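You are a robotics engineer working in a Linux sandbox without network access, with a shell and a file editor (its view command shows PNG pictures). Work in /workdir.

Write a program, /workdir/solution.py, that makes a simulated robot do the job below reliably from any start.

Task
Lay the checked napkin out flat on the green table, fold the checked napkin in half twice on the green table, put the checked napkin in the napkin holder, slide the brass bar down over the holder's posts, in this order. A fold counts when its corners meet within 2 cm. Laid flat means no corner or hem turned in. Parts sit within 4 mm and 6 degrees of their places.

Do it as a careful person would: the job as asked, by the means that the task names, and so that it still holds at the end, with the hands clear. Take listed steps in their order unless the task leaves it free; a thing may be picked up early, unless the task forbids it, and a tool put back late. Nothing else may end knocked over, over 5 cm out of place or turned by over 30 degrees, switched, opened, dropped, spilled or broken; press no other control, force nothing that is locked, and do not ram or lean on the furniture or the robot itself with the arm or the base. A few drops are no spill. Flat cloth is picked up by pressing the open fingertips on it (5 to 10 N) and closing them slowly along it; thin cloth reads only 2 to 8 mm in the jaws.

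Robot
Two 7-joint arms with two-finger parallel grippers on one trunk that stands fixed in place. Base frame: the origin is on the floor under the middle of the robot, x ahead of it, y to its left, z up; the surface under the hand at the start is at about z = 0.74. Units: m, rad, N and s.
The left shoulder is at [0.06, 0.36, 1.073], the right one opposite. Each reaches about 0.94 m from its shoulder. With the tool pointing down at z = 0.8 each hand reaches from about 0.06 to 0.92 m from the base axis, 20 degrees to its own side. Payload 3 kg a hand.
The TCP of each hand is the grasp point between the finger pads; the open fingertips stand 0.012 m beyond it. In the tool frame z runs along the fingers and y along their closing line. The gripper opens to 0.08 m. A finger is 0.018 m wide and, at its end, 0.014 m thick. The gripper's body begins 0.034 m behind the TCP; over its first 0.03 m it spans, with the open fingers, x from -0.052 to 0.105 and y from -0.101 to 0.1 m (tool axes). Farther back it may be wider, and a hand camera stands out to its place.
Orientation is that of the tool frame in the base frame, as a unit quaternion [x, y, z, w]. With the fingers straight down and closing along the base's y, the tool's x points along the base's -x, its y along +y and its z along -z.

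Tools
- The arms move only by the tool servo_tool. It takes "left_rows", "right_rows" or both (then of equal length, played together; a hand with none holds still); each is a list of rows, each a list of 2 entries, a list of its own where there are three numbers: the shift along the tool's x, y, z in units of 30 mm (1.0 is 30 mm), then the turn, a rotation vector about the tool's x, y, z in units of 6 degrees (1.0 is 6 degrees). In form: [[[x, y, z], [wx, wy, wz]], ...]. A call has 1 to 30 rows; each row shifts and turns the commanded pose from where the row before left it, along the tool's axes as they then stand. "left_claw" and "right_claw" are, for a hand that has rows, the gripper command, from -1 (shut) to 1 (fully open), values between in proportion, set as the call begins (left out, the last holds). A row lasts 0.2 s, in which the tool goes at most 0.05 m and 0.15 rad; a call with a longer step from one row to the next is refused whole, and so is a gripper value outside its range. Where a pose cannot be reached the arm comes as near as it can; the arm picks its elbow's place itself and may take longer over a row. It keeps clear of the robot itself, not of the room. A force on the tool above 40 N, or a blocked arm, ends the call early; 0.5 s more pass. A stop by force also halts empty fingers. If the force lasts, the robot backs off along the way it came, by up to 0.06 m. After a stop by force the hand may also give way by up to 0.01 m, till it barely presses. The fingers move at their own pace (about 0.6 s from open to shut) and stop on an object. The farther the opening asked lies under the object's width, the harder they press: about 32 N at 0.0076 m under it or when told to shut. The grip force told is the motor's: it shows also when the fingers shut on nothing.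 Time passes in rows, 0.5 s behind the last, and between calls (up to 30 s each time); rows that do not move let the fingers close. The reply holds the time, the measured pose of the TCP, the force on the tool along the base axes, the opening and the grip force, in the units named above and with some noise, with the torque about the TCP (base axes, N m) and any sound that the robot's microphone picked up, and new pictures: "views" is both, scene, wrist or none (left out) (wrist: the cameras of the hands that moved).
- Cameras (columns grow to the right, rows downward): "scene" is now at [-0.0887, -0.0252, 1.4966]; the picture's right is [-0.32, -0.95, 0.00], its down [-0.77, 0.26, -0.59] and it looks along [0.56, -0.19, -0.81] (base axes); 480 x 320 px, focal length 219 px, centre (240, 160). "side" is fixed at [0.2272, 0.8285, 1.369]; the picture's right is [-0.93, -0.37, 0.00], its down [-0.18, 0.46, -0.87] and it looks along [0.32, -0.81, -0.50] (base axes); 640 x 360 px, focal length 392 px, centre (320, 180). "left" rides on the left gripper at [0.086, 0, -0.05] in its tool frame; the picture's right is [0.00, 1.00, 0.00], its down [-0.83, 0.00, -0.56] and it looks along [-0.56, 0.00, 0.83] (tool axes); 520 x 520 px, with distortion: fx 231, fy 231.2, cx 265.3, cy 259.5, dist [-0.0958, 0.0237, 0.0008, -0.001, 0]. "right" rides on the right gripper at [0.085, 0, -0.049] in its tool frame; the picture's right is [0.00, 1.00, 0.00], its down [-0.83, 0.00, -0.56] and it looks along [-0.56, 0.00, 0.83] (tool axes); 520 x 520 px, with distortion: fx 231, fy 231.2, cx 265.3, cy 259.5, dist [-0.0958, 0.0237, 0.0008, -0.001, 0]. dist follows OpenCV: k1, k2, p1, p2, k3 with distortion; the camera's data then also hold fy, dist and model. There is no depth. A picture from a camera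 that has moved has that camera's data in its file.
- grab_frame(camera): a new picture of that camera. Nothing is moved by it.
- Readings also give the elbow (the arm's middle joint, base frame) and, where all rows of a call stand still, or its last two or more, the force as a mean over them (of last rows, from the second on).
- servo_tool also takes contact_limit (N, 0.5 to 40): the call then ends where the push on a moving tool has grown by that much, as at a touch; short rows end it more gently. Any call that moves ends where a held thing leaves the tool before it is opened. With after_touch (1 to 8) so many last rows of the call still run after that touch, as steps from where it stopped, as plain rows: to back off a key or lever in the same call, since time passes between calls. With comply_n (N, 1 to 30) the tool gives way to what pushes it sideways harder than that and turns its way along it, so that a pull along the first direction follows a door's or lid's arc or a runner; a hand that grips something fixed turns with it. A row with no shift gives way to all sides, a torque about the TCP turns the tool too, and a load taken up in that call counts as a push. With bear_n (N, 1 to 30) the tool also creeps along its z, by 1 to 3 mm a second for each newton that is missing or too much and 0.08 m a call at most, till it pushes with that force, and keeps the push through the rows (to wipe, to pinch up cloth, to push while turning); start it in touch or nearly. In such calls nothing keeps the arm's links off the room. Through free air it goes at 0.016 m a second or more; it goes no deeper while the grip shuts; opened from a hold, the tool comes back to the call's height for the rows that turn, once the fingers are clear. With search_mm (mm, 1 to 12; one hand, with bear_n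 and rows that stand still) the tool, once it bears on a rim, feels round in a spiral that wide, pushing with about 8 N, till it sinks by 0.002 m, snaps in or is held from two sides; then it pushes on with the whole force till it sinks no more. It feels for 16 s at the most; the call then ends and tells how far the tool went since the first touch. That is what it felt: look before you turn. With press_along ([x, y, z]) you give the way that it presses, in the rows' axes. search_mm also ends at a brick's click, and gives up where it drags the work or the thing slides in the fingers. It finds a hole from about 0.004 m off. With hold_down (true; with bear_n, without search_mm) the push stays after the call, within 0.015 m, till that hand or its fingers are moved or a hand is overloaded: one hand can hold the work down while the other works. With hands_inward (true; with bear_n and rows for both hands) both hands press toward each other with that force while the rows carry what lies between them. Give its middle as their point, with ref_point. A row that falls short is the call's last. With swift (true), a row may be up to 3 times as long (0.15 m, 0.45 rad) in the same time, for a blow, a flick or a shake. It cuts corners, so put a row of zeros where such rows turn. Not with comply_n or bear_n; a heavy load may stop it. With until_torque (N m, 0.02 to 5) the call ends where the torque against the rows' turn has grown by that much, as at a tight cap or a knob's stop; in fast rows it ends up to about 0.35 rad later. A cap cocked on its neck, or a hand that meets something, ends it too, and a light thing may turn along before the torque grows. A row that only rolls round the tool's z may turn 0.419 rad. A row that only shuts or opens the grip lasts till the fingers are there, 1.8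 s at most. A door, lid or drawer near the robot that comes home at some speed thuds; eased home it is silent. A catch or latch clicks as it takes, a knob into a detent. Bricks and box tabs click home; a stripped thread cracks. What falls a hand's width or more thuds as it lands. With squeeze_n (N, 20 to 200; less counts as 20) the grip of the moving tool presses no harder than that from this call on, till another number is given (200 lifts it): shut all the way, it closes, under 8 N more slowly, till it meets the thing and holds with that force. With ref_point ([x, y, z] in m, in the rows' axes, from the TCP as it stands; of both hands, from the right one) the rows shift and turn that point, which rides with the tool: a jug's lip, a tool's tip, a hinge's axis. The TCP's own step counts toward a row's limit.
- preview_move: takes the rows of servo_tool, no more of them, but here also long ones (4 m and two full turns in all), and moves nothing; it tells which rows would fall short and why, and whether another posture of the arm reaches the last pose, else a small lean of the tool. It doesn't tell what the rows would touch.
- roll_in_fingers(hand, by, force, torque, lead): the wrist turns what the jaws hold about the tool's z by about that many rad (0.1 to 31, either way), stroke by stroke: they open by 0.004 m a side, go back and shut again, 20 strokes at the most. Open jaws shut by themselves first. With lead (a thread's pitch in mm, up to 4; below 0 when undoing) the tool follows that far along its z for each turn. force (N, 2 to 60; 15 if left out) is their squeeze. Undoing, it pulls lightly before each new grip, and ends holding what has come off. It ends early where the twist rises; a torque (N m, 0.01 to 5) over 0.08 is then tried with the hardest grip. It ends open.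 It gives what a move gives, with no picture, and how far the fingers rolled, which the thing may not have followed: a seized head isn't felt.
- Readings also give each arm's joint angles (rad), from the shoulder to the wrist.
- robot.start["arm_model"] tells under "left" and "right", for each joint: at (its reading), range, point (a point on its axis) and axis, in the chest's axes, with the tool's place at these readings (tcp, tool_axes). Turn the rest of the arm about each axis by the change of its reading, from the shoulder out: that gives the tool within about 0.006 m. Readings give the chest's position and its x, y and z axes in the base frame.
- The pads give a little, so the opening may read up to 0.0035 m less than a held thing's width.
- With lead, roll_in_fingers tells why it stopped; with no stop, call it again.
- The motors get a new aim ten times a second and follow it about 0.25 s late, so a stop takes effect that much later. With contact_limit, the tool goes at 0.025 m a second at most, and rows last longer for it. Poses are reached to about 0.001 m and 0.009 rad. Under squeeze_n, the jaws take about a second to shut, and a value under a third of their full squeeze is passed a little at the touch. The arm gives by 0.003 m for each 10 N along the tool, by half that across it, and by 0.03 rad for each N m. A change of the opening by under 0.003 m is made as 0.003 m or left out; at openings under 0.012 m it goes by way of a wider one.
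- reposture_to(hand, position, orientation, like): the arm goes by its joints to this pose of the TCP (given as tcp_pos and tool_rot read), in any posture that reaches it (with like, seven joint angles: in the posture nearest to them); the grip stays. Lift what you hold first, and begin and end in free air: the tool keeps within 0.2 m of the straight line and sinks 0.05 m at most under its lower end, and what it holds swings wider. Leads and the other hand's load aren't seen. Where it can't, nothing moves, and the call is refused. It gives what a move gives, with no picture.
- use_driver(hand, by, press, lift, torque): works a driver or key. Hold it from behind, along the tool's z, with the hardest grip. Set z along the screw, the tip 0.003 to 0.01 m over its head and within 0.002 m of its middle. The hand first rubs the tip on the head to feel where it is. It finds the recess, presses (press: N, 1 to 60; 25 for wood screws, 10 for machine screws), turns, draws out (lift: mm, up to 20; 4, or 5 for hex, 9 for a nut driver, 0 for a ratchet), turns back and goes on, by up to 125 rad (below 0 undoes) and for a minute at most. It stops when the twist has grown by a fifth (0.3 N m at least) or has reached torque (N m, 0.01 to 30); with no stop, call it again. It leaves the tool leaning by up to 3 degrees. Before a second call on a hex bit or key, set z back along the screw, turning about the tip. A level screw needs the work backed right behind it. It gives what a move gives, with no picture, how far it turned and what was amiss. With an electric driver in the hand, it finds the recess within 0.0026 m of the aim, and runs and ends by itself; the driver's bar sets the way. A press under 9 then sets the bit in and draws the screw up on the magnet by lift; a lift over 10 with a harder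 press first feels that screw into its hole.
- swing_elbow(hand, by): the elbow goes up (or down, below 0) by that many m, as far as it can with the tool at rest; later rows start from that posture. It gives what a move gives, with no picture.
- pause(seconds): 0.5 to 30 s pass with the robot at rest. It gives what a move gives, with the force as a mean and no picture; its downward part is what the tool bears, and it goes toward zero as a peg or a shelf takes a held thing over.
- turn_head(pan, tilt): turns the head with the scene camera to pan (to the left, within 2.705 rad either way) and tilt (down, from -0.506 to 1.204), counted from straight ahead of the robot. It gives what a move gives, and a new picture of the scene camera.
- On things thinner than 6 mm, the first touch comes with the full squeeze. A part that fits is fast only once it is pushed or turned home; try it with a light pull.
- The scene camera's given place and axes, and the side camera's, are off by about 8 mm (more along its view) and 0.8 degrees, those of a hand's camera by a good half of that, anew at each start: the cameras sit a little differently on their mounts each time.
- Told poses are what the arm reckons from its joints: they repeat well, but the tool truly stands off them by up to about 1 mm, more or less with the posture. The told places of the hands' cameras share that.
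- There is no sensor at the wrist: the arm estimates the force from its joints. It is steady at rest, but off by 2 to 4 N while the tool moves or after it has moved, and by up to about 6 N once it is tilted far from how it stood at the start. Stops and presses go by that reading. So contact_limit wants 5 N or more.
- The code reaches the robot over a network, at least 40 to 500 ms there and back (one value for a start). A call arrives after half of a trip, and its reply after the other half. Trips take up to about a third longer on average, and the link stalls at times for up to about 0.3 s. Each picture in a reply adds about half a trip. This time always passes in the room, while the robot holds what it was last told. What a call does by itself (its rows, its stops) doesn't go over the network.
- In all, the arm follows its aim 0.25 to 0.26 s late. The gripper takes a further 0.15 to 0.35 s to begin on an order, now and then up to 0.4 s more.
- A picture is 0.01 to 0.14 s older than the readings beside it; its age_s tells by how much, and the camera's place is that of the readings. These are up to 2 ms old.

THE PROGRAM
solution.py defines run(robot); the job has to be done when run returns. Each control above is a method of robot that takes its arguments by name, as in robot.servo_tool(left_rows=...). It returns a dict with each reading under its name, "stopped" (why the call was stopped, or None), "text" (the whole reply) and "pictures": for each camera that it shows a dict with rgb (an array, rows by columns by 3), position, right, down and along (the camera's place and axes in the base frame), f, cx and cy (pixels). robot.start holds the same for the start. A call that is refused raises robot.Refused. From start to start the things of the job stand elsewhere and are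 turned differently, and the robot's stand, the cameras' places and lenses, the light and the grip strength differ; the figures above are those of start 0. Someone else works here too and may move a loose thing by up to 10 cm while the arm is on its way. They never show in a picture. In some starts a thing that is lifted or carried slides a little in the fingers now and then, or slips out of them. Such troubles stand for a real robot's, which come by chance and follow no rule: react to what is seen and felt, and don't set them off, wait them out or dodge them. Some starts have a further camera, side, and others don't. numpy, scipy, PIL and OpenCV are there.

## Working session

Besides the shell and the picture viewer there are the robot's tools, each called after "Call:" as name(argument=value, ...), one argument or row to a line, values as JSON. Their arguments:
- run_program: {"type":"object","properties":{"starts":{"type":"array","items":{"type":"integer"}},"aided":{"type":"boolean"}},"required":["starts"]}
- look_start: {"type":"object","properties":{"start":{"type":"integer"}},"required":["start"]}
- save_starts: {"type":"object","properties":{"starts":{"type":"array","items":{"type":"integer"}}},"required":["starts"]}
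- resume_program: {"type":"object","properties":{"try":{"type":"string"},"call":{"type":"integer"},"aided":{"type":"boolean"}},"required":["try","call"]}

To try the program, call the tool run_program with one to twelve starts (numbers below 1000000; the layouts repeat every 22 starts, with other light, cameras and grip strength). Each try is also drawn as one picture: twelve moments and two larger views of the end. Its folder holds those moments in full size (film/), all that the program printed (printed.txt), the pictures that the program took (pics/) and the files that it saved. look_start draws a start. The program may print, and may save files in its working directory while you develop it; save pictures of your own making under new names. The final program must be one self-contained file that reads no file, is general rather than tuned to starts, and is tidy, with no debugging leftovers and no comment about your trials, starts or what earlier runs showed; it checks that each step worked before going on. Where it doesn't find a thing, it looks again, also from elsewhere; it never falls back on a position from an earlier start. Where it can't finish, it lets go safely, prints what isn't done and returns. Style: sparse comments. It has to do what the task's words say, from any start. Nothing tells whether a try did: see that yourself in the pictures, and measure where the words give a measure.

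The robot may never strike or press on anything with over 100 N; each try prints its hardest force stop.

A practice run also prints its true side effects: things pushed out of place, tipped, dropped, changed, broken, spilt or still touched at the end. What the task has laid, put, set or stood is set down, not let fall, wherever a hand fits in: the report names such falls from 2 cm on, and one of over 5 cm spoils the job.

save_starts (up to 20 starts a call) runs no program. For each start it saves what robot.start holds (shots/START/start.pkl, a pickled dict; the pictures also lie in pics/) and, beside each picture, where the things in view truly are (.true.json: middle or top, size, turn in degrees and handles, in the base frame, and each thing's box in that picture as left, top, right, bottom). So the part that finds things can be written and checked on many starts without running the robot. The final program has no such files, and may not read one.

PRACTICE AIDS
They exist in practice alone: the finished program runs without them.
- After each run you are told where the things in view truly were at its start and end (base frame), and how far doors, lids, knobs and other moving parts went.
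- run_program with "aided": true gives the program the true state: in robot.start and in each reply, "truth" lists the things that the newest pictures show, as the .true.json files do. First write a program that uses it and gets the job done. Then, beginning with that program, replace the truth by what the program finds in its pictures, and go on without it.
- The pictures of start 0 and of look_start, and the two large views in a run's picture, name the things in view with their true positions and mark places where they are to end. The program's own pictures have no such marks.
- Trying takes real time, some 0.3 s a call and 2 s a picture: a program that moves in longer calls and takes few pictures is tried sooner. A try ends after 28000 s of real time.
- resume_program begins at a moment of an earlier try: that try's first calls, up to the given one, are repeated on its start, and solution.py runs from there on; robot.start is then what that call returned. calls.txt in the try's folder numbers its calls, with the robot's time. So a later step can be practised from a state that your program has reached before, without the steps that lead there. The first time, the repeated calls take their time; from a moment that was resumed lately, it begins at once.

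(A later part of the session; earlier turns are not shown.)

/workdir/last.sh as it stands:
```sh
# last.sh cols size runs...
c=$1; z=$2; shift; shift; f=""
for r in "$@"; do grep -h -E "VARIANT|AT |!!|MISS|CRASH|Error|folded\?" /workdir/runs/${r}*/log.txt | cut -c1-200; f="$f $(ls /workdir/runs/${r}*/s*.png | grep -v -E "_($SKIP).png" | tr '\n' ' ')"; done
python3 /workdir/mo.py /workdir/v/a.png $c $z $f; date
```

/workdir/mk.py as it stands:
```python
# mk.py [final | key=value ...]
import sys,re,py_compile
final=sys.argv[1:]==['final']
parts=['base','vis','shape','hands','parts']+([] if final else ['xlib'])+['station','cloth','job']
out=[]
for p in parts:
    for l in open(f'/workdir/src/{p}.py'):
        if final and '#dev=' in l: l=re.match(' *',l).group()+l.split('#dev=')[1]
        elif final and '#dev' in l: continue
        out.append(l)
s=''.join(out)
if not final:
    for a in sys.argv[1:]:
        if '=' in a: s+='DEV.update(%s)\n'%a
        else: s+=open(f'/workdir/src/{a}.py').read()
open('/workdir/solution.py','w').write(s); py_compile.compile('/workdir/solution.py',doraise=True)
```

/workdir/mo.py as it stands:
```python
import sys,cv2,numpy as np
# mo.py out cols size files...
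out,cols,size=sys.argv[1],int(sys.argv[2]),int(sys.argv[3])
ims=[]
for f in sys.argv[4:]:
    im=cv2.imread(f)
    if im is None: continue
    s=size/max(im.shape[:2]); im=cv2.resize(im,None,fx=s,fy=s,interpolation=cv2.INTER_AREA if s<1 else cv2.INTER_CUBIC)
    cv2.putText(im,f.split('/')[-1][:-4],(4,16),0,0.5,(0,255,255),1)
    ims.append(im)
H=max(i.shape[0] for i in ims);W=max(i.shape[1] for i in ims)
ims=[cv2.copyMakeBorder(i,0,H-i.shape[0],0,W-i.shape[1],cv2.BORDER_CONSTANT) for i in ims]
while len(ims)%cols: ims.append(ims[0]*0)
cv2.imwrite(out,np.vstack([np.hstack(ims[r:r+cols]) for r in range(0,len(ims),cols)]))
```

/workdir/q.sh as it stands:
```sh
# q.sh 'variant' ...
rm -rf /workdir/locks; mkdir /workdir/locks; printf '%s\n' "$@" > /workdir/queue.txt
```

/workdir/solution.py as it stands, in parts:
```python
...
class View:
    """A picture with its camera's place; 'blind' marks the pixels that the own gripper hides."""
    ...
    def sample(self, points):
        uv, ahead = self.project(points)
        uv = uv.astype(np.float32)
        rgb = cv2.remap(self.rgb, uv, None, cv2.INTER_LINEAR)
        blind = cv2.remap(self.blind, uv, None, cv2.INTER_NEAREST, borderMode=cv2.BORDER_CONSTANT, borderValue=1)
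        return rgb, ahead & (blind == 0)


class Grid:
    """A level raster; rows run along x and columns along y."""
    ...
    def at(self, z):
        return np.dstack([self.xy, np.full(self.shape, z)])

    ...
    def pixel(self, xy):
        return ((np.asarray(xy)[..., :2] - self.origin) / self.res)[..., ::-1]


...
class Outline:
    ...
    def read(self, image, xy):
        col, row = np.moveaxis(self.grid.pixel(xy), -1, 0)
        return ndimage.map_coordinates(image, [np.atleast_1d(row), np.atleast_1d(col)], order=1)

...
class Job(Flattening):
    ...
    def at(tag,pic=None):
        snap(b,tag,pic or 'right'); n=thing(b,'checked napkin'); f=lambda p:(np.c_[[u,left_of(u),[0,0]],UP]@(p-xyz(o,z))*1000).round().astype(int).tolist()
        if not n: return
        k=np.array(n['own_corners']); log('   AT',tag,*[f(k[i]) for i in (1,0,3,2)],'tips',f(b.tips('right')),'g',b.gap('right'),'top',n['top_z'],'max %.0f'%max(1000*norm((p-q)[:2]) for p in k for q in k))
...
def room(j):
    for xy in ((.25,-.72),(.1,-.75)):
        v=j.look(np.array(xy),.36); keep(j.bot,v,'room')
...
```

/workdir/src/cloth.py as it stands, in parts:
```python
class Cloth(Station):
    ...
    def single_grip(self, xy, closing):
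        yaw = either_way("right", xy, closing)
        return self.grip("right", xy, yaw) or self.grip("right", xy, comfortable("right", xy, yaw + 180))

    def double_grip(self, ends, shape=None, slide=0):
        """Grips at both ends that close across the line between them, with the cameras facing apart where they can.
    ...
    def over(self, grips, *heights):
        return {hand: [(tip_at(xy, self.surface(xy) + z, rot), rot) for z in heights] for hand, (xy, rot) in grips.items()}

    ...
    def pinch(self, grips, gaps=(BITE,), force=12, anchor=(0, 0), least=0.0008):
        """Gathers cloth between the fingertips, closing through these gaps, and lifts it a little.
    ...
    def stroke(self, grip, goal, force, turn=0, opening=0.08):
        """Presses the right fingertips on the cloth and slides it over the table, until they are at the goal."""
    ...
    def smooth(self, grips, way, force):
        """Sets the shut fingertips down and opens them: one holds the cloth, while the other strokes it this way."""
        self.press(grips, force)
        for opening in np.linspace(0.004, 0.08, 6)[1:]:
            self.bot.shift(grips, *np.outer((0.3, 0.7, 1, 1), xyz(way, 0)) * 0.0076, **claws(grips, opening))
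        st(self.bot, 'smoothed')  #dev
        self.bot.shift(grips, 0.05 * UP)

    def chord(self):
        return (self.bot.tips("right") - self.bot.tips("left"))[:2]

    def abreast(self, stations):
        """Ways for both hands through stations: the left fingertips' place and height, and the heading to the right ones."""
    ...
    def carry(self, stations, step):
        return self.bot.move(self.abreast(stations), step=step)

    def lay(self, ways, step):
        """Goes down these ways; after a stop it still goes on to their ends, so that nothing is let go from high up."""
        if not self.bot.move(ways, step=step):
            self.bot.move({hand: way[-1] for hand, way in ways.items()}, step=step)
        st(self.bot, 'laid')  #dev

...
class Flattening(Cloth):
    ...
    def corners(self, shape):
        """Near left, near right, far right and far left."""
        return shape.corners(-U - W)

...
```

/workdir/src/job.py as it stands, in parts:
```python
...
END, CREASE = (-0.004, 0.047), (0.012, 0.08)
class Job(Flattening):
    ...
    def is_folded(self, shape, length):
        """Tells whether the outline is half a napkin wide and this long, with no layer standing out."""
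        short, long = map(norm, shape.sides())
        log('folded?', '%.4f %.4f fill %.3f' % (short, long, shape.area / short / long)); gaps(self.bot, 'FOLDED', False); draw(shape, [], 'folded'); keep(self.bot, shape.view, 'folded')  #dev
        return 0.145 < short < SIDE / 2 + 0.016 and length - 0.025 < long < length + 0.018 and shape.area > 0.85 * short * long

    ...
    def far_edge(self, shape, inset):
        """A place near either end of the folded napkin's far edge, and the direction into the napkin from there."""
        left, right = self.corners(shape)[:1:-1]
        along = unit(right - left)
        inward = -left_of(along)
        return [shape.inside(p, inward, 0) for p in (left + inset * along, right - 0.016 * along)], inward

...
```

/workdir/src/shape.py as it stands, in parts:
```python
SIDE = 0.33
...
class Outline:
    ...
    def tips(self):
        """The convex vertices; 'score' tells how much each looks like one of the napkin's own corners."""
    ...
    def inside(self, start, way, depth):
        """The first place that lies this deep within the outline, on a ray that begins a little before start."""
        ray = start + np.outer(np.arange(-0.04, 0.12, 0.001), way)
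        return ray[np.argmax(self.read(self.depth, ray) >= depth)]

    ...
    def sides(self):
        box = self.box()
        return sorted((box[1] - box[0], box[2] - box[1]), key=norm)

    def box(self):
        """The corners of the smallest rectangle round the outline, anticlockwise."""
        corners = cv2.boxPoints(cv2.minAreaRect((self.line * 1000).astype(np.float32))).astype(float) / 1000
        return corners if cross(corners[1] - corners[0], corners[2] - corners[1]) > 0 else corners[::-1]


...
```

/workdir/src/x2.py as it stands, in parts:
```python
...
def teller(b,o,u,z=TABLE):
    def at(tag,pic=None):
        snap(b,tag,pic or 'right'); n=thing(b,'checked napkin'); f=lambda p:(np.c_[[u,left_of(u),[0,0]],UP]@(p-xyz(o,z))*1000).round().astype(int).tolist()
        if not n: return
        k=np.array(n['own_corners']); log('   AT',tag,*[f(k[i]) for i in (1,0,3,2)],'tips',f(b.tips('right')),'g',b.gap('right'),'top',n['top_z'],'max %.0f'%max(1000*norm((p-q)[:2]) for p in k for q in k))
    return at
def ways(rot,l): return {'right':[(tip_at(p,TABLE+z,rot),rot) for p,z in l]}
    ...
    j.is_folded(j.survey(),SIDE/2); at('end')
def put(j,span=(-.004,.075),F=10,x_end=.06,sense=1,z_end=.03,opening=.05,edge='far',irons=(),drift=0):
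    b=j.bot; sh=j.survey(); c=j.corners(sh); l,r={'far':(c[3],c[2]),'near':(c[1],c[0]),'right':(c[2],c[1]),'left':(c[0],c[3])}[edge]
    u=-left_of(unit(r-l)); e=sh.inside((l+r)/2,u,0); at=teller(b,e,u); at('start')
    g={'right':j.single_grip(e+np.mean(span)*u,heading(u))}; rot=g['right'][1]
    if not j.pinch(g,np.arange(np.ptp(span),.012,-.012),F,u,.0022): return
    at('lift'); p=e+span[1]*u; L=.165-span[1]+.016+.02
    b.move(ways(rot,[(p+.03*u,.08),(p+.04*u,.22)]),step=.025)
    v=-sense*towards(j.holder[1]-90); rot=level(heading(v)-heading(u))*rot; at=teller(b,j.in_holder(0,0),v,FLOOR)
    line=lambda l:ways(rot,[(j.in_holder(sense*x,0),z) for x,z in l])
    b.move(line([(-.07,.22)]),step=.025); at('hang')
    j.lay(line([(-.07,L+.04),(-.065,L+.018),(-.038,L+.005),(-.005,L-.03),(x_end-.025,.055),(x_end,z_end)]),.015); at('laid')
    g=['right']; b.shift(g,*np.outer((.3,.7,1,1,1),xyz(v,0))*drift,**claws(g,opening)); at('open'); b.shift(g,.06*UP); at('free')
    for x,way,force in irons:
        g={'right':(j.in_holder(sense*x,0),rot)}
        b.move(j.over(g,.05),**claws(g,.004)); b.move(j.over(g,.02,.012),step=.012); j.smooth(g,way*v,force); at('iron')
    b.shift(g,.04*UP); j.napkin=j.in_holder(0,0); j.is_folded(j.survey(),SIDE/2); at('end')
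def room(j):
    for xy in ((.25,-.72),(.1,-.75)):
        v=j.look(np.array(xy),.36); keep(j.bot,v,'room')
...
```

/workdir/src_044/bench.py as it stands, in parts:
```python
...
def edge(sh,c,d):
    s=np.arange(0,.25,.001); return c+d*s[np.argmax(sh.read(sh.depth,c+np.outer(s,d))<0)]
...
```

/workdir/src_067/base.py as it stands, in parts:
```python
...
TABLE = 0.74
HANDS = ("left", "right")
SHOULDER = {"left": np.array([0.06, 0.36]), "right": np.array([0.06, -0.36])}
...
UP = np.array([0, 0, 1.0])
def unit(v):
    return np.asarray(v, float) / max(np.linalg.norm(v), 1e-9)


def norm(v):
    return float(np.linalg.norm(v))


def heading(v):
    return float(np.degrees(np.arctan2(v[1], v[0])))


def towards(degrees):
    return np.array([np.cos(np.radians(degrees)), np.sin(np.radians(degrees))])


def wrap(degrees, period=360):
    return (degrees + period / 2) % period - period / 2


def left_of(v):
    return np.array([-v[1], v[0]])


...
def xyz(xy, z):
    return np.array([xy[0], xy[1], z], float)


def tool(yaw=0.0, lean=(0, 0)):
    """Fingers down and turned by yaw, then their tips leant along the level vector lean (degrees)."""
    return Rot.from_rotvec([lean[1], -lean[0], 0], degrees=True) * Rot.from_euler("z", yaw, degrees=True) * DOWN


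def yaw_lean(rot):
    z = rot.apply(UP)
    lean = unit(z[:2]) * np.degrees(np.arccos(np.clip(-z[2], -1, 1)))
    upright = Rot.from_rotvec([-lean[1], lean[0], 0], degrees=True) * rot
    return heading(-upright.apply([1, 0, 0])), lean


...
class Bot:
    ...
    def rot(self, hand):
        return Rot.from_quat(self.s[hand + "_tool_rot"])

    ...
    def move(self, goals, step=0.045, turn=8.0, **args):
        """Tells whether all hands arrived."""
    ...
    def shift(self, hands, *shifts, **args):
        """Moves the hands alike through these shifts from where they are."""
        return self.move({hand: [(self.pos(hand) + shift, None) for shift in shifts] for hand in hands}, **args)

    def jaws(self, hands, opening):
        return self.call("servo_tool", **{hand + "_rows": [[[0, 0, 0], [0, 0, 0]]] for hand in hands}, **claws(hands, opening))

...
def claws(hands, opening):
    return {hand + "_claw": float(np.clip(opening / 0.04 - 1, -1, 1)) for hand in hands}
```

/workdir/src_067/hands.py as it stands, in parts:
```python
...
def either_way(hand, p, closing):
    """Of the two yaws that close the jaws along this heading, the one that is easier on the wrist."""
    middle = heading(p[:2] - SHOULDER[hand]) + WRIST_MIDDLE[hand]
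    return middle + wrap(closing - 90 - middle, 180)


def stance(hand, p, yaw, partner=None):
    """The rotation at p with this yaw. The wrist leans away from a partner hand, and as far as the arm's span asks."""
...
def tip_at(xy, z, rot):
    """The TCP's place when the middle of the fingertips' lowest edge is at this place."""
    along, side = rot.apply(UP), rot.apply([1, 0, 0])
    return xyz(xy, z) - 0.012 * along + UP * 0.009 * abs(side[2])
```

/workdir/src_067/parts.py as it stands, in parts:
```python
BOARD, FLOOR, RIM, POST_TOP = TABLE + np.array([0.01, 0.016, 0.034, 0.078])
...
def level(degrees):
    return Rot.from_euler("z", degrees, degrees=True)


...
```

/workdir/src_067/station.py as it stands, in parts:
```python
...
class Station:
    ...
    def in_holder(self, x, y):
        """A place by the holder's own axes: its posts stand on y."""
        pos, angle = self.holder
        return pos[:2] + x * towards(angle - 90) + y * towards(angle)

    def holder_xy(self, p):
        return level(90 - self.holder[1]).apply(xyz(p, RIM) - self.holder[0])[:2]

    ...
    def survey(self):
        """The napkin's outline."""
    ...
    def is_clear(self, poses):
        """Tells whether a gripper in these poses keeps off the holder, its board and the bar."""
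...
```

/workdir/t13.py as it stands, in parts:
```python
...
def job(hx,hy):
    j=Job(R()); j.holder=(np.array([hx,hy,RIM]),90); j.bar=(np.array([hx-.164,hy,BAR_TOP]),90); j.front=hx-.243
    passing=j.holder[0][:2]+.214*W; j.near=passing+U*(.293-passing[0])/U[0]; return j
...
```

View /workdir/v/a.png

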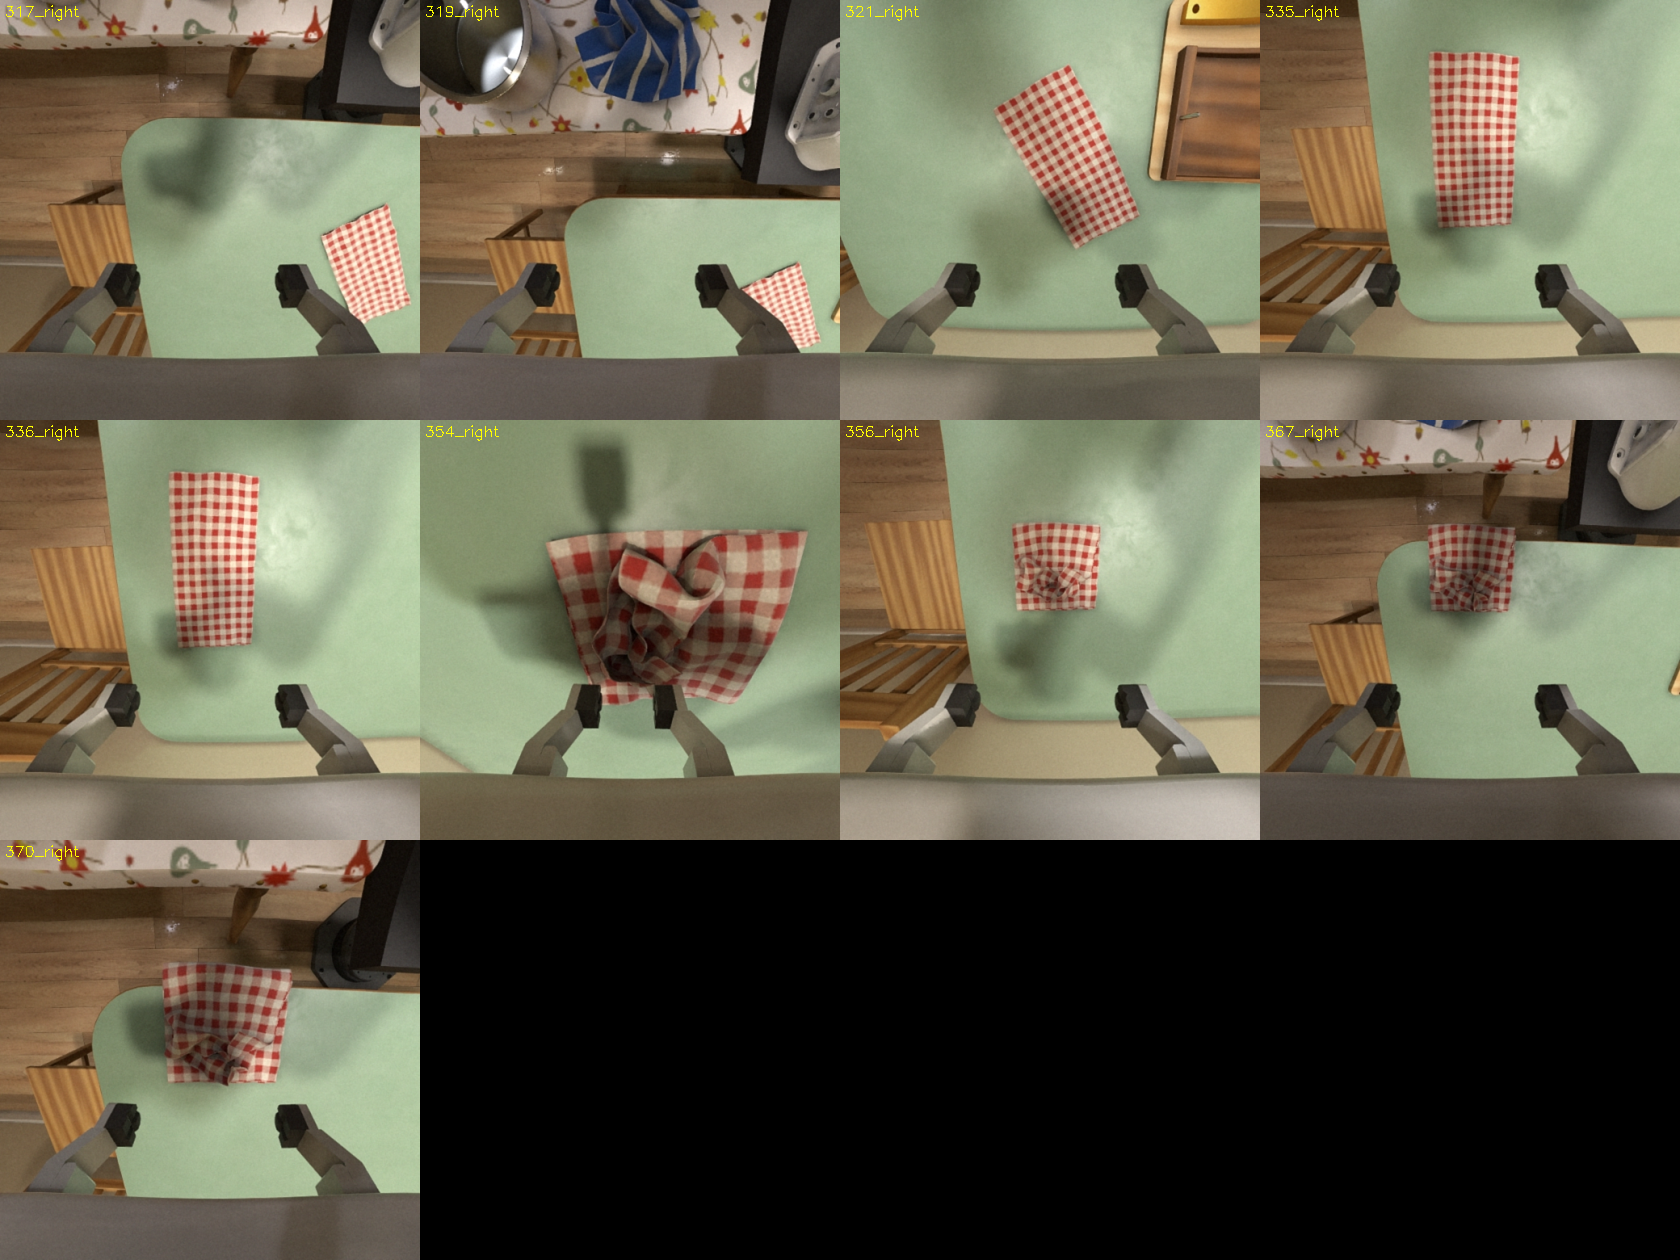

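```bash
cd /workdir; cat > t15.py <<'E'
from t13 import *
def pose(j,R,d,t):
    h=heading(j.in_holder(.113,-.125)-SHOULDER['left'])+d
    return SHOULDER['left']+R*towards(h),h+90+t
def N(j,c,th,inset=.022,yaw=-20,z=.012):
    u,w=towards(th),towards(th-90); e=lambda s,i=inset:[c+s*u+(i-.0825)*w,c+s*u+.066*w]
    if any(abs(y)<.153 and x<.121 for x,y in (j.holder_xy(c-.0825*w+s*u) for s in np.linspace(-.165,.165,20))): return 'b'
    if not j.double_grip(e(-.165+.0215),slide=.0255*u): return 'E'
    l,r=e(.12); rl=stance('left',xyz(l,TABLE+z+.012),th-90+yaw,r); rr=stance('right',xyz(r,TABLE+z+.012),th+90,l)
    if norm(yaw_lean(rl)[1])>35: return 'l'
    if not j.is_clear([(tip_at(l,TABLE+z,rl),rl)]): return 'c'
    if yaw_lean(rl)[1]@w-yaw_lean(rr)[1]@w<28: return 'r'
    return '#'
if __name__=='__main__':
  for yaw in (0,-20):
    for hx,hy in ((.442,-.07),(.492,-.02),(.442,-.02)):
        j=job(hx,hy); print(yaw,hx,hy,'columns: twist -8 -4 0 4 8; inside R .83...90')
        for d in (1,0,-1,-2,-3,-4,-5):
            print('%3d'%d,' | '.join(''.join(N(j,*pose(j,R,d,t),yaw=yaw) for R in np.arange(.83,.905,.01)) for t in (-8,-4,0,4,8)))
E
python3 t15.py
```

```text
0 0.442 -0.07 columns: twist -8 -4 0 4 8; inside R .83...90
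  1 bbbEE#ll | bbEEE##E | bbb#EEEE | bb#E#EEE | bb#EEEEE
  0 bbbEElll | bbE####E | bb####EE | bbb##EEE | bb#EEEEE
 -1 bbbE##ll | bbE####E | bb####EE | bbb##EEE | bbcEEEEE
 -2 bbE###ll | bbb####E | bb####EE | bb###EEE | bbbEEEEE
 -3 bb####ll | bb#####E | bbb###EE | bbcc#EEE | bbbEEEEE
 -4 bb####ll | bb#####E | bbc###EE | bbbccEEE | bbcEEEEE
 -5 bb####ll | bb#####E | bbccccEE | bbbccEEE | bbbEEEEE
0 0.492 -0.02 columns: twist -8 -4 0 4 8; inside R .83...90
  1 bbbEE#ll | bbErrrrE | bbErrrEE | bbrrrEEE | bbcEEEEE
  0 bbbEr#ll | bbrrrr#E | bbrrrrEE | bbrrrEEE | bbcEEEEE
 -1 bbrrr#ll | bbrrrr#E | bbrrrrEE | bbcrrEEE | bbcEEEEE
 -2 bbrr##ll | bbrrrr#E | bbrrrrEE | bbccrEEE | bbbEEEEE
 -3 bb###lll | bb#####E | bbcrrrEE | bbcccEEE | bbcEEEEE
 -4 bb####ll | bb#####E | bbccc#EE | bbbccEEE | bbcEEEEE
 -5 b####lll | bbcc###E | bbccccEE | bbcccEEE | bbbEEEEE
0 0.442 -0.02 columns: twist -8 -4 0 4 8; inside R .83...90
  1 EErr##ll | #rrrrrrE | rrrrrrEE | rrrrrEEE | rrrEEEEE
  0 E#####ll | ###r###E | ###rrrEE | ###rrEEE | ##rEEEEE
 -1 ######ll | #######E | ######EE | #####EEE | c##EEEEE
 -2 ######ll | #######E | ######EE | #####EEE | cc#EEEEE
 -3 ######ll | #######E | ######EE | c####EEE | cccEEEEE
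 -4 ######ll | #######E | ######EE | cc###EEE | cccEEEEE
 -5 ######ll | #######E | c#####EE | ccc##EEE | cccEEEEE
-20 0.442 -0.07 columns: twist -8 -4 0 4 8; inside R .83...90
  1 bbbEE#ll | bbEEE#lE | bbb#EEEE | bb#E#EEE | bb#EEEEE
  0 bbbEE#ll | bbE###lE | bb####EE | bbb##EEE | bb#EEEEE
 -1 bbbEl#ll | bbE###lE | bb####EE | bbb##EEE | bb#EEEEE
 -2 bbE#l#ll | bbb###lE | bb####EE | bb###EEE | bbbEEEEE
 -3 bb##lcll | bb##c#lE | bbb###EE | bb###EEE | bbbEEEEE
 -4 bb##lcll | bb###clE | bb####EE | bbb##EEE | bbcEEEEE
 -5 bb##lcll | bb###clE | bb####EE | bbb##EEE | bbbEEEEE
-20 0.492 -0.02 columns: twist -8 -4 0 4 8; inside R .83...90
  1 bbbEErll | bbErrrlE | bbErrrEE | bbrrrEEE | bbrEEEEE
  0 bbbElrll | bbrrrrlE | bbrrrrEE | bbrrrEEE | bbrEEEEE
 -1 bbrrl#ll | bbrrrrlE | bbrrrrEE | bbrrrEEE | bbrEEEEE
 -2 bb##l#ll | bbrrr#lE | bbrrrrEE | bbrrrEEE | bbbEEEEE
 -3 bb##lcll | bb##c#lE | bb#rr#EE | bbrrrEEE | bbcEEEEE
 -4 bb##lcll | bb###clE | bb####EE | bbb##EEE | bbcEEEEE
 -5 b###lcll | bb###clE | bb####EE | bbcc#EEE | bbbEEEEE
-20 0.442 -0.02 columns: twist -8 -4 0 4 8; inside R .83...90
  1 EE##lrll | rrrrrrlE | rrrrrrEE | rrrrrEEE | rrrEEEEE
  0 E###l#ll | ##r###lE | ##rrrrEE | ##rrrEEE | ##rEEEEE
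 -1 ####l#ll | ######lE | ######EE | ####rEEE | ###EEEEE
 -2 ####l#ll | ######lE | ######EE | #####EEE | ###EEEEE
 -3 ####l#ll | ######lE | ######EE | #####EEE | ###EEEEE
 -4 ####l#ll | ######lE | ######EE | #####EEE | ###EEEEE
 -5 ####l#ll | ######lE | ######EE | #####EEE | c##EEEEE
```

```bash
cd /workdir; grep -h -E "VARIANT|AT " runs/07[678]*/log.txt | cut -c1-170; grep -h -E "GAPS|shut|lift" runs/079_start0/log.txt | tail -11 | cut -c1-200;  cat > t16.py <<'E'
import os,pickle,glob,numpy as np
os.chdir('/tmp'); G={}; exec(open('/workdir/solution.py').read(),G); globals().update(G)
def load(f):
    d=pickle.load(open(f,'rb')); v=View.__new__(View); v.__dict__.update(d); v.rgb=v.rgb.astype(np.float32); return v
if __name__=='__main__':
    ims=[]
    for f in sorted(glob.glob('/workdir/runs/085*/k*room.pkl'))+glob.glob('/workdir/runs/085*/k*edge.pkl'):
        v=load(f); g=Grid((.15,-.8),(.5,.7),.0013); im=v.sample(g.at(.745))[0].clip(0,255).astype(np.uint8).copy()
        for x in (0,.05,.1,.2,.215): cv2.line(im,(0,int(g.pixel([x,0])[1])),(60,int(g.pixel([x,0])[1])),(0,255,255),1)
        for y in (-.6,-.7,-.8,-.88,-1): cv2.line(im,(int(g.pixel([0,y])[0]),350),(int(g.pixel([0,y])[0]),400),(0,0,255),1)
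        ims.append(im)
    cv2.imwrite('/workdir/v/a.png',np.hstack(ims)[:,:,::-1])
E
python3 t16.py
```

```text
=== VARIANT j.stow()
=== VARIANT rev(j)
   AT start [165, -15, 1] [174, -13, 1] [170, -10, 10] [168, -9, 10] tips [-211, -589, 258] top 0.756 max 9
   AT shut [169, -21, 1] [178, -20, 1] [175, -14, 11] [162, -20, 9] tips [81, 2, 7] top 0.773 max 16
   AT hang [174, -18, 72] [176, -24, 69] [185, -16, 74] [194, -20, 93] tips [166, 2, 173] top 0.938 max 19
   AT laid [102, -27, 1] [108, -32, 1] [109, -22, 10] [92, -28, 9] tips [15, 0, 19] top 0.785 max 18
   AT open [153, -10, 1] [160, -14, 1] [161, -4, 8] [163, -2, 11] tips [51, 0, 7] top 0.766 max 13
   AT end [153, -10, 1] [160, -14, 1] [160, -4, 9] [161, -3, 11] tips [-208, -590, 258] top 0.766 max 11
=== VARIANT rev(j,on=-.004,opening=.079)
   AT start [165, -15, 1] [174, -13, 1] [170, -10, 10] [168, -9, 10] tips [-211, -589, 258] top 0.756 max 9
   AT shut [169, -14, 1] [178, -12, 1] [174, -8, 11] [168, -11, 10] tips [71, 3, 6] top 0.776 max 10
   AT hang [156, -3, 53] [156, -3, 49] [169, 4, 53] [172, -10, 71] tips [155, 1, 173] top 0.943 max 18
   AT laid [116, -9, 1] [119, -10, 1] [117, 4, 13] [106, -9, 10] tips [6, 1, 19] top 0.79 max 17
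   AT open [185, -7, 1] [189, -6, 1] [189, 5, 13] [180, -6, 9] tips [43, 0, 7] top 0.756 max 14
   AT end [185, -7, 1] [189, -6, 1] [189, 5, 13] [180, -6, 9] tips [-209, -589, 259] top 0.756 max 14
   GAPS FOLDED max 5 10[-5, 2, -1] 32[3, -4, 0] top 0.755 at [0.571, -0.418]
   GAPS FOLDED max 6 10[4, 1, -1] 32[-5, -3, 0] top 0.754 at [0.488, -0.37]
   GAPS FOLDED max 6 10[4, 1, -1] 32[-5, -4, 0] top 0.753 at [0.487, -0.372]
shut t447 | l [ 0.57  -0.268  0.756] Fz9.1 g0.0037 31.9 | r [ 0.634 -0.368  0.755] Fz7.5 g0.0066 7.6
lift t449 | l [ 0.551 -0.279  0.779] Fz-0.3 g0.0035 31.8 | r [ 0.614 -0.379  0.781] Fz0.5 g0.0053 3.0
   GAPS FOLDED max 12 10[2, 0, -1] 20[8, 9, 7] 21[5, 9, 8] 30[3, 9, 8] 31[1, 9, 9] 32[-4, 0, 1] top 0.754 at [0.419, -0.417]
shut t503 | l [ 0.394 -0.359  0.759] Fz8.4 g0.0132 28.9 | r [ 0.468 -0.472  0.758] Fz11.7 g0.004 32.1
lift t504 | l [ 0.375 -0.369  0.783] Fz-0.4 g0.013 28.8 | r [ 0.448 -0.484  0.783] Fz0.0 g0.0037 32.7
   GAPS over max 27 10[3, 2, -3] 20[11, 18, 23] 21[8, 16, 26] 30[14, 23, 6] 31[11, 21, 9] 32[3, 5, -17] top 0.989 at [0.485, -0.1]
   GAPS laid max 23 10[3, 4, 0] 20[22, -4, 4] 21[18, -8, 4] 30[20, 11, 8] 31[17, 7, 8] 32[-2, 15, 4] top 0.802 at [0.484, 0.021]
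   GAPS STOWED max 54 10[6, -6, -1] 20[-2, 47, -1] 21[-8, 53, 0] 30[9, 22, 0] 31[3, 28, 1] 32[11, -25, 1] top 0.781 at [0.485, -0.002]
```

View /workdir/v/a.png

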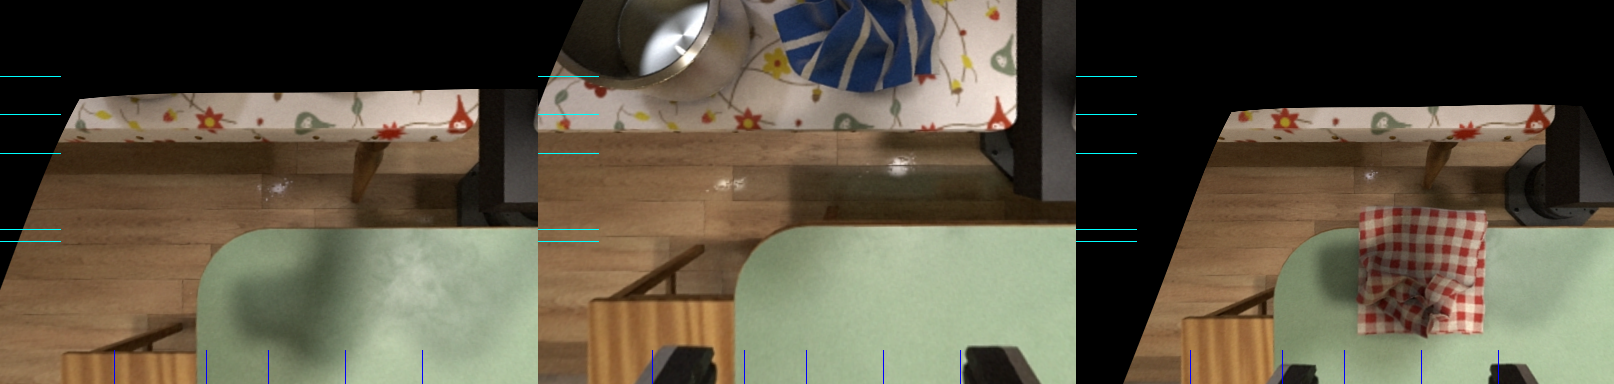

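```bash
cd /workdir; python3 - <<'E'
s=open('src/x2.py').read()
i=s.index('def put('); k=s.index('def room(')
s=s[:i]+'''def put(j,span=(-.004,.075),F=10,x_end=.045,z_end=.03,opening=.05,side=.04,irons=(),land=-.095):
    b=j.bot; sh=j.survey(); c=j.corners(sh); l,r=c[3],c[2]
    u=-left_of(unit(r-l)); e=sh.inside((l+r)/2,u,0); at=teller(b,e,u); at('start'); e=sh.inside(e+side*unit(l-r),u,0)
    g={'right':j.single_grip(e+np.mean(span)*u,heading(u))}; rot=g['right'][1]
    if not j.pinch(g,np.arange(np.ptp(span),.012,-.012),F,u,.0022): return
    at('lift'); p=e+span[1]*u; L=.165-span[1]+.016+.02
    b.move(ways(rot,[(p+.03*u,.08),(p+.04*u,.22)]),step=.025)
    v=-towards(j.holder[1]-90); rot=level(heading(v)-heading(u))*rot; at=teller(b,j.in_holder(0,0),v,FLOOR)
    line=lambda l:ways(rot,[(j.in_holder(x,side),z) for x,z in l])
    b.move(line([(land,.22)]),step=.025); at('hang')
    j.lay(line([(land,L+.05),(land+.01,L+.03),(land+.04,L+.012),(-.015,L-.03),(x_end-.02,.055),(x_end,z_end)]),.015); at('laid')
    g=['right']; b.jaws(g,opening); b.shift(g,.06*UP); at('free')
    irons_(j,at,rot,v,irons)
def irons_(j,at,rot,v,irons):
    b=j.bot; g=['right']
    for x,y,way,force in irons:
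        g={'right':(j.in_holder(x,y),rot)}
        b.move(j.over(g,.05),**claws(g,.004)); b.move(j.over(g,.02,.012),step=.012); j.smooth(g,way*v,force); at('iron')
    b.shift(g,.04*UP); j.napkin=j.in_holder(0,0); j.is_folded(j.survey(),SIDE/2); at('end')
def put2(j,span=(-.004,.075),F=10,y_end=.045,z_end=.03,opening=.05,irons=(),land=-.085):
    b=j.bot; sh=j.survey(); edge,u=j.far_edge(sh,.02); at=teller(b,np.mean(edge,0),u); at('start')
    g=j.double_grip([p+np.mean(span)*u for p in edge])
    if not j.pinch(g,np.arange(np.ptp(span),.012,-.012),F,u,.0022): return
    at('lift'); left,along=b.tips('left')[:2],unit(j.chord()); x=(left-sh.box().mean(0))@along; L=.126; v=-towards(j.holder[1]); at=teller(b,j.in_holder(0,0),v,FLOOR)
    line=lambda l:[(j.in_holder(x,y),z,j.holder[1]-90) for y,z in l]
    j.carry([(left+s*u,z,heading(along)) for s,z in ((.03,.08),(.04,.22))]+line([(land,.22)]),.025); at('hang')
    j.lay(j.abreast(line([(land,L+.05),(land+.008,L+.025),(land+.035,L+.008),(-.012,L-.03),(y_end-.02,.055),(y_end,z_end)])),.015); at('laid')
    b.jaws(HANDS,opening); b.shift(HANDS,.05*UP); at('free')
    for y,way,force in irons:
        g={h:(j.in_holder(j.holder_xy(b.tips(h))[0],y),b.rot(h)) for h in HANDS}
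        b.move(j.over(g,.05),**claws(g,.004)); b.move(j.over(g,.02,.012),step=.012); j.smooth(g,way*v,force); at('iron')
    b.shift(HANDS,.05*UP); j.napkin=j.in_holder(0,0); j.is_folded(j.survey(),SIDE/2); at('end')
'''+s[k:]
open('src/x2.py','w').write(s)
E
python3 mk.py x2 guard; sh q.sh 'put(j,irons=((-.01,.02,-1,6),(.06,.045,1,6),(-.01,.055,1,6)))' 'put2(j,irons=((-.01,-1,6),(.06,1,6),(-.01,1,6)))'
```

```text
(no output)
```

Call:
resume_program(
  try="068_start2",
  call=298,
  aided=true,
)

```text
start 2: the program ran to its end; ended at 740 s after 75 calls; force stops 0; side effects: none; picture: runs/086_start2/film.png
truly, at the start (base frame, m): checked napkin middle [0.547, -0.731, 0.76], its own corners [[0.65, -0.701, 0.741], [0.567, -0.777, 0.741], [0.573, -0.781, 0.778], [0.492, -0.62, 0.741]], 26% lying open; green table top [0.596, -0.3, 0.74], turned -90.0 degrees; napkin holder top [0.442, -0.02, 0.756], turned -90.0 degrees; brass bar middle [0.277, -0.02, 0.757], turned -90.0 degrees; napkin holder middle [0.442, -0.02, 0.784], turned -90.0 degrees; slim maple board middle [0.405, -0.02, 0.745], turned -90.0 degrees
truly, at the end (base frame, m): checked napkin middle [0.439, -0.004, 0.764], its own corners [[0.381, 0.085, 0.756], [0.398, 0.065, 0.756], [0.376, 0.071, 0.765], [0.372, 0.07, 0.763]], 23% lying open; green table top [0.596, -0.3, 0.74], turned -90.0 degrees; napkin holder top [0.442, -0.02, 0.756], turned -90.0 degrees; brass bar middle [0.277, -0.02, 0.757], turned -90.0 degrees; napkin holder middle [0.442, -0.02, 0.784], turned -90.0 degrees; slim maple board middle [0.405, -0.02, 0.745], turned -90.0 degrees
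```

Call:
resume_program(
  try="068_start2",
  call=298,
  aided=true,
)

```text
start 2: the program ran to its end; ended at 747 s after 76 calls; force stops 0; side effects: none; picture: runs/087_start2/film.png
truly, at the start (base frame, m): checked napkin middle [0.547, -0.731, 0.76], its own corners [[0.65, -0.701, 0.741], [0.567, -0.777, 0.741], [0.573, -0.781, 0.778], [0.492, -0.62, 0.741]], 26% lying open; green table top [0.596, -0.3, 0.74], turned -90.0 degrees; napkin holder top [0.442, -0.02, 0.756], turned -90.0 degrees; brass bar middle [0.277, -0.02, 0.757], turned -90.0 degrees; napkin holder middle [0.442, -0.02, 0.784], turned -90.0 degrees; slim maple board middle [0.405, -0.02, 0.745], turned -90.0 degrees
truly, at the end (base frame, m): checked napkin middle [0.44, 0.018, 0.762], its own corners [[0.361, -0.07, 0.757], [0.372, -0.057, 0.756], [0.357, -0.006, 0.762], [0.363, -0.05, 0.763]], 23% lying open; green table top [0.596, -0.3, 0.74], turned -90.0 degrees; napkin holder top [0.442, -0.02, 0.756], turned -90.0 degrees; brass bar middle [0.277, -0.02, 0.757], turned -90.0 degrees; napkin holder middle [0.442, -0.02, 0.784], turned -90.0 degrees; slim maple board middle [0.405, -0.02, 0.745], turned -90.0 degrees
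```

```bash
cd /workdir; SKIP="start|lift" sh last.sh 7 230 086 087
```

```text
=== VARIANT put(j,irons=((-.01,.02,-1,6),(.06,.045,1,6),(-.01,.055,1,6)))
   AT start [162, -79, 1] [171, -77, 1] [168, -74, 10] [166, -73, 10] tips [-5, 49, 297] g 0.0801 top 0.756 max 9
   AT lift [181, -82, 1] [191, -80, 1] [188, -78, 10] [178, -80, 6] tips [91, -40, 29] g 0.0035 top 0.802 max 13
   AT hang [68, -91, 82] [89, -112, 99] [113, -92, 98] [113, -91, 113] tips [96, -41, 205] g 0.0035 top 0.994 max 45
   AT laid [43, -84, 0] [59, -103, 1] [60, -89, 10] [43, -94, 6] tips [-46, -39, 14] g 0.0035 top 0.804 max 25
   AT free [43, -84, 0] [59, -103, 0] [60, -89, 11] [46, -95, 2] tips [-46, -39, 74] g 0.05 top 0.803 max 25
   AT iron [43, -84, 0] [59, -104, 0] [56, -92, 10] [39, -97, 5] tips [-28, -20, 50] g 0.0798 top 0.789 max 26
   AT iron [43, -84, 0] [59, -104, 0] [65, -88, 11] [50, -93, 8] tips [-22, -45, 51] g 0.0794 top 0.79 max 26
   AT iron [43, -84, 0] [60, -104, 0] [69, -89, 7] [65, -90, 9] tips [47, -56, 51] g 0.0801 top 0.793 max 26
folded? 0.2232 0.2249 fill 0.793
   AT end [43, -84, 0] [60, -104, 0] [69, -89, 7] [65, -90, 9] tips [-64, 1, 282] g 0.0801 top 0.793 max 26
=== VARIANT put2(j,irons=((-.01,-1,6),(.06,1,6),(-.01,1,6)))
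   AT start [164, -81, 1] [173, -79, 1] [169, -76, 10] [168, -75, 10] tips [-2, 47, 296] g 0.0801 top 0.756 max 9
   AT lift [184, -76, 1] [194, -75, 1] [190, -71, 10] [180, -78, 8] tips [93, 65, 31] g 0.0038 top 0.801 max 14
   AT hang [84, -64, 83] [84, -61, 80] [100, -55, 85] [106, -71, 105] tips [86, 66, 208] g 0.0038 top 0.994 max 24
   AT laid [47, -65, 1] [51, -71, 0] [66, -62, 12] [52, -77, 23] tips [-44, 67, 17] g 0.0038 top 0.802 max 21
   AT free [47, -66, 1] [51, -71, 0] [67, -62, 10] [54, -77, 23] tips [-44, 68, 66] g 0.0493 top 0.791 max 20
   AT iron [38, -65, 1] [49, -73, 1] [28, -73, 10] [-21, -86, 6] tips [-28, 67, 53] g 0.0801 top 0.783 max 71
   AT iron [39, -67, 1] [48, -79, 1] [29, -76, 10] [-20, -86, 5] tips [-22, 66, 54] g 0.0798 top 0.784 max 68
   AT iron [38, -69, 0] [51, -80, 1] [31, -78, 7] [-13, -84, 6] tips [49, 66, 53] g 0.0801 top 0.782 max 64
folded? 0.2076 0.2130 fill 0.907
   AT end [38, -69, 0] [51, -80, 1] [31, -78, 7] [-13, -84, 6] tips [0, 66, 281] g 0.0801 top 0.782 max 64
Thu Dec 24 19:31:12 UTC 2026
```

View /workdir/v/a.png

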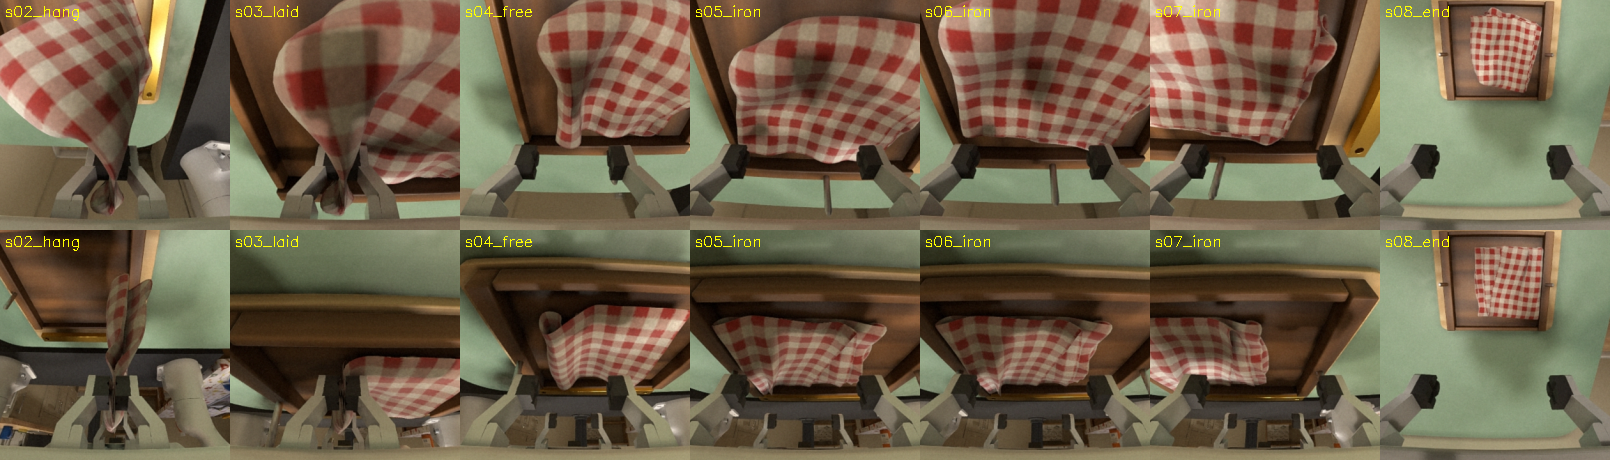

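```bash
cd /workdir; cat >> src/x2.py <<'E'
def behind(j):
    for goal,turn in (((.68,-.32),75),(j.in_holder(.245,0),None)):
        sh=j.survey(); turn=turn or wrap(-heading(sh.sides()[1])-70,90)+70; xy=sh.box().mean(0); goal=np.array(goal)
        j.stroke((xy,tool(either_way('right',(xy+goal)/2,heading(sh.sides()[1])+turn/2)-turn/2)),goal,10,turn*1.06); j.napkin=goal
def low(j,span=END,F=10,z=.042,x_end=-.04,z_end=.028,opening=.05,irons=(),tilt=2,step=.012):
    b=j.bot; sh=j.survey(); c=sh.corners([-1,1]); u=left_of(unit(c[1]-c[0])); e=sh.inside((c[0]+c[1])/2,u,0); v=towards(j.holder[1]-90)
    at=teller(b,j.in_holder(0,0),v,FLOOR); at('start'); g={'right':j.single_grip(e+np.mean(span)*u,heading(u))}; rot=level(heading(v)-heading(u))*g['right'][1]
    if not j.pinch(g,np.arange(np.ptp(span),.012,-.012),F,u,.0022): return
    at('lift'); line=lambda l:ways(rot,[(j.in_holder(x,0),z) for x,z in l])
    b.move(line([(.16,z),(.09,z)]),step=step); at('wall'); b.move(line([(.03,z_end+.005)]),step=step); at('half'); b.move(line([(x_end,z_end)]),step=step); at('laid')
    g=['right']; b.jaws(g,opening); b.shift(g,.06*UP); at('free')
    for x,y,way,force in irons:
        g={'right':(j.in_holder(x,y),Rot.from_rotvec(xyz(-tilt*way*left_of(v),0),degrees=True)*rot)}
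        b.move(j.over(g,.05),**claws(g,.004)); b.move(j.over(g,.02,.012),step=.012); j.smooth(g,way*v,force); at('iron')
    b.shift(g,.04*UP); j.napkin=j.in_holder(0,0); j.is_folded(j.survey(),SIDE/2); at('end')
E
python3 mk.py x2 guard; sh q.sh 'behind(j); low(j,irons=((0,0,-1,6),))' 'behind(j); low(j,span=(-.004,.07),x_end=-.025,irons=((.01,0,-1,6),))'
```

```text
(no output)
```

Call:
resume_program(
  try="068_start2",
  call=298,
  aided=true,
)

```text
start 2: the program ran to its end; ended at 734 s after 65 calls; force stops 0; side effects: none; picture: runs/088_start2/film.png
truly, at the start (base frame, m): checked napkin middle [0.547, -0.731, 0.76], its own corners [[0.65, -0.701, 0.741], [0.567, -0.777, 0.741], [0.573, -0.781, 0.778], [0.492, -0.62, 0.741]], 26% lying open; green table top [0.596, -0.3, 0.74], turned -90.0 degrees; napkin holder top [0.442, -0.02, 0.756], turned -90.0 degrees; brass bar middle [0.277, -0.02, 0.757], turned -90.0 degrees; napkin holder middle [0.442, -0.02, 0.784], turned -90.0 degrees; slim maple board middle [0.405, -0.02, 0.745], turned -90.0 degrees
truly, at the end (base frame, m): checked napkin middle [0.463, -0.018, 0.76], its own corners [[0.557, -0.083, 0.784], [0.554, -0.082, 0.78], [0.523, -0.093, 0.766], [0.538, -0.08, 0.773]], 27% lying open; green table top [0.596, -0.3, 0.74], turned -90.0 degrees; napkin holder top [0.44, -0.02, 0.756], turned -90.0 degrees; brass bar middle [0.277, -0.02, 0.757], turned -90.0 degrees; napkin holder middle [0.44, -0.02, 0.784], turned -90.0 degrees; slim maple board middle [0.405, -0.02, 0.745], turned -90.0 degrees
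```

Call:
resume_program(
  try="068_start2",
  call=298,
  aided=true,
)

```text
start 2: the program ran to its end; ended at 735 s after 63 calls; force stops 0; side effects: none; picture: runs/089_start2/film.png
truly, at the start (base frame, m): checked napkin middle [0.547, -0.731, 0.76], its own corners [[0.65, -0.701, 0.741], [0.567, -0.777, 0.741], [0.573, -0.781, 0.778], [0.492, -0.62, 0.741]], 26% lying open; green table top [0.596, -0.3, 0.74], turned -90.0 degrees; napkin holder top [0.442, -0.02, 0.756], turned -90.0 degrees; brass bar middle [0.277, -0.02, 0.757], turned -90.0 degrees; napkin holder middle [0.442, -0.02, 0.784], turned -90.0 degrees; slim maple board middle [0.405, -0.02, 0.745], turned -90.0 degrees
truly, at the end (base frame, m): checked napkin middle [0.44, -0.026, 0.759], its own corners [[0.536, -0.108, 0.76], [0.535, -0.106, 0.759], [0.483, -0.105, 0.761], [0.502, -0.101, 0.765]], 27% lying open; green table top [0.596, -0.3, 0.74], turned -90.0 degrees; napkin holder top [0.434, -0.02, 0.756], turned -91.0 degrees; brass bar middle [0.277, -0.02, 0.757], turned -90.0 degrees; napkin holder middle [0.434, -0.02, 0.784], turned -91.0 degrees; slim maple board middle [0.405, -0.02, 0.745], turned -90.0 degrees
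```

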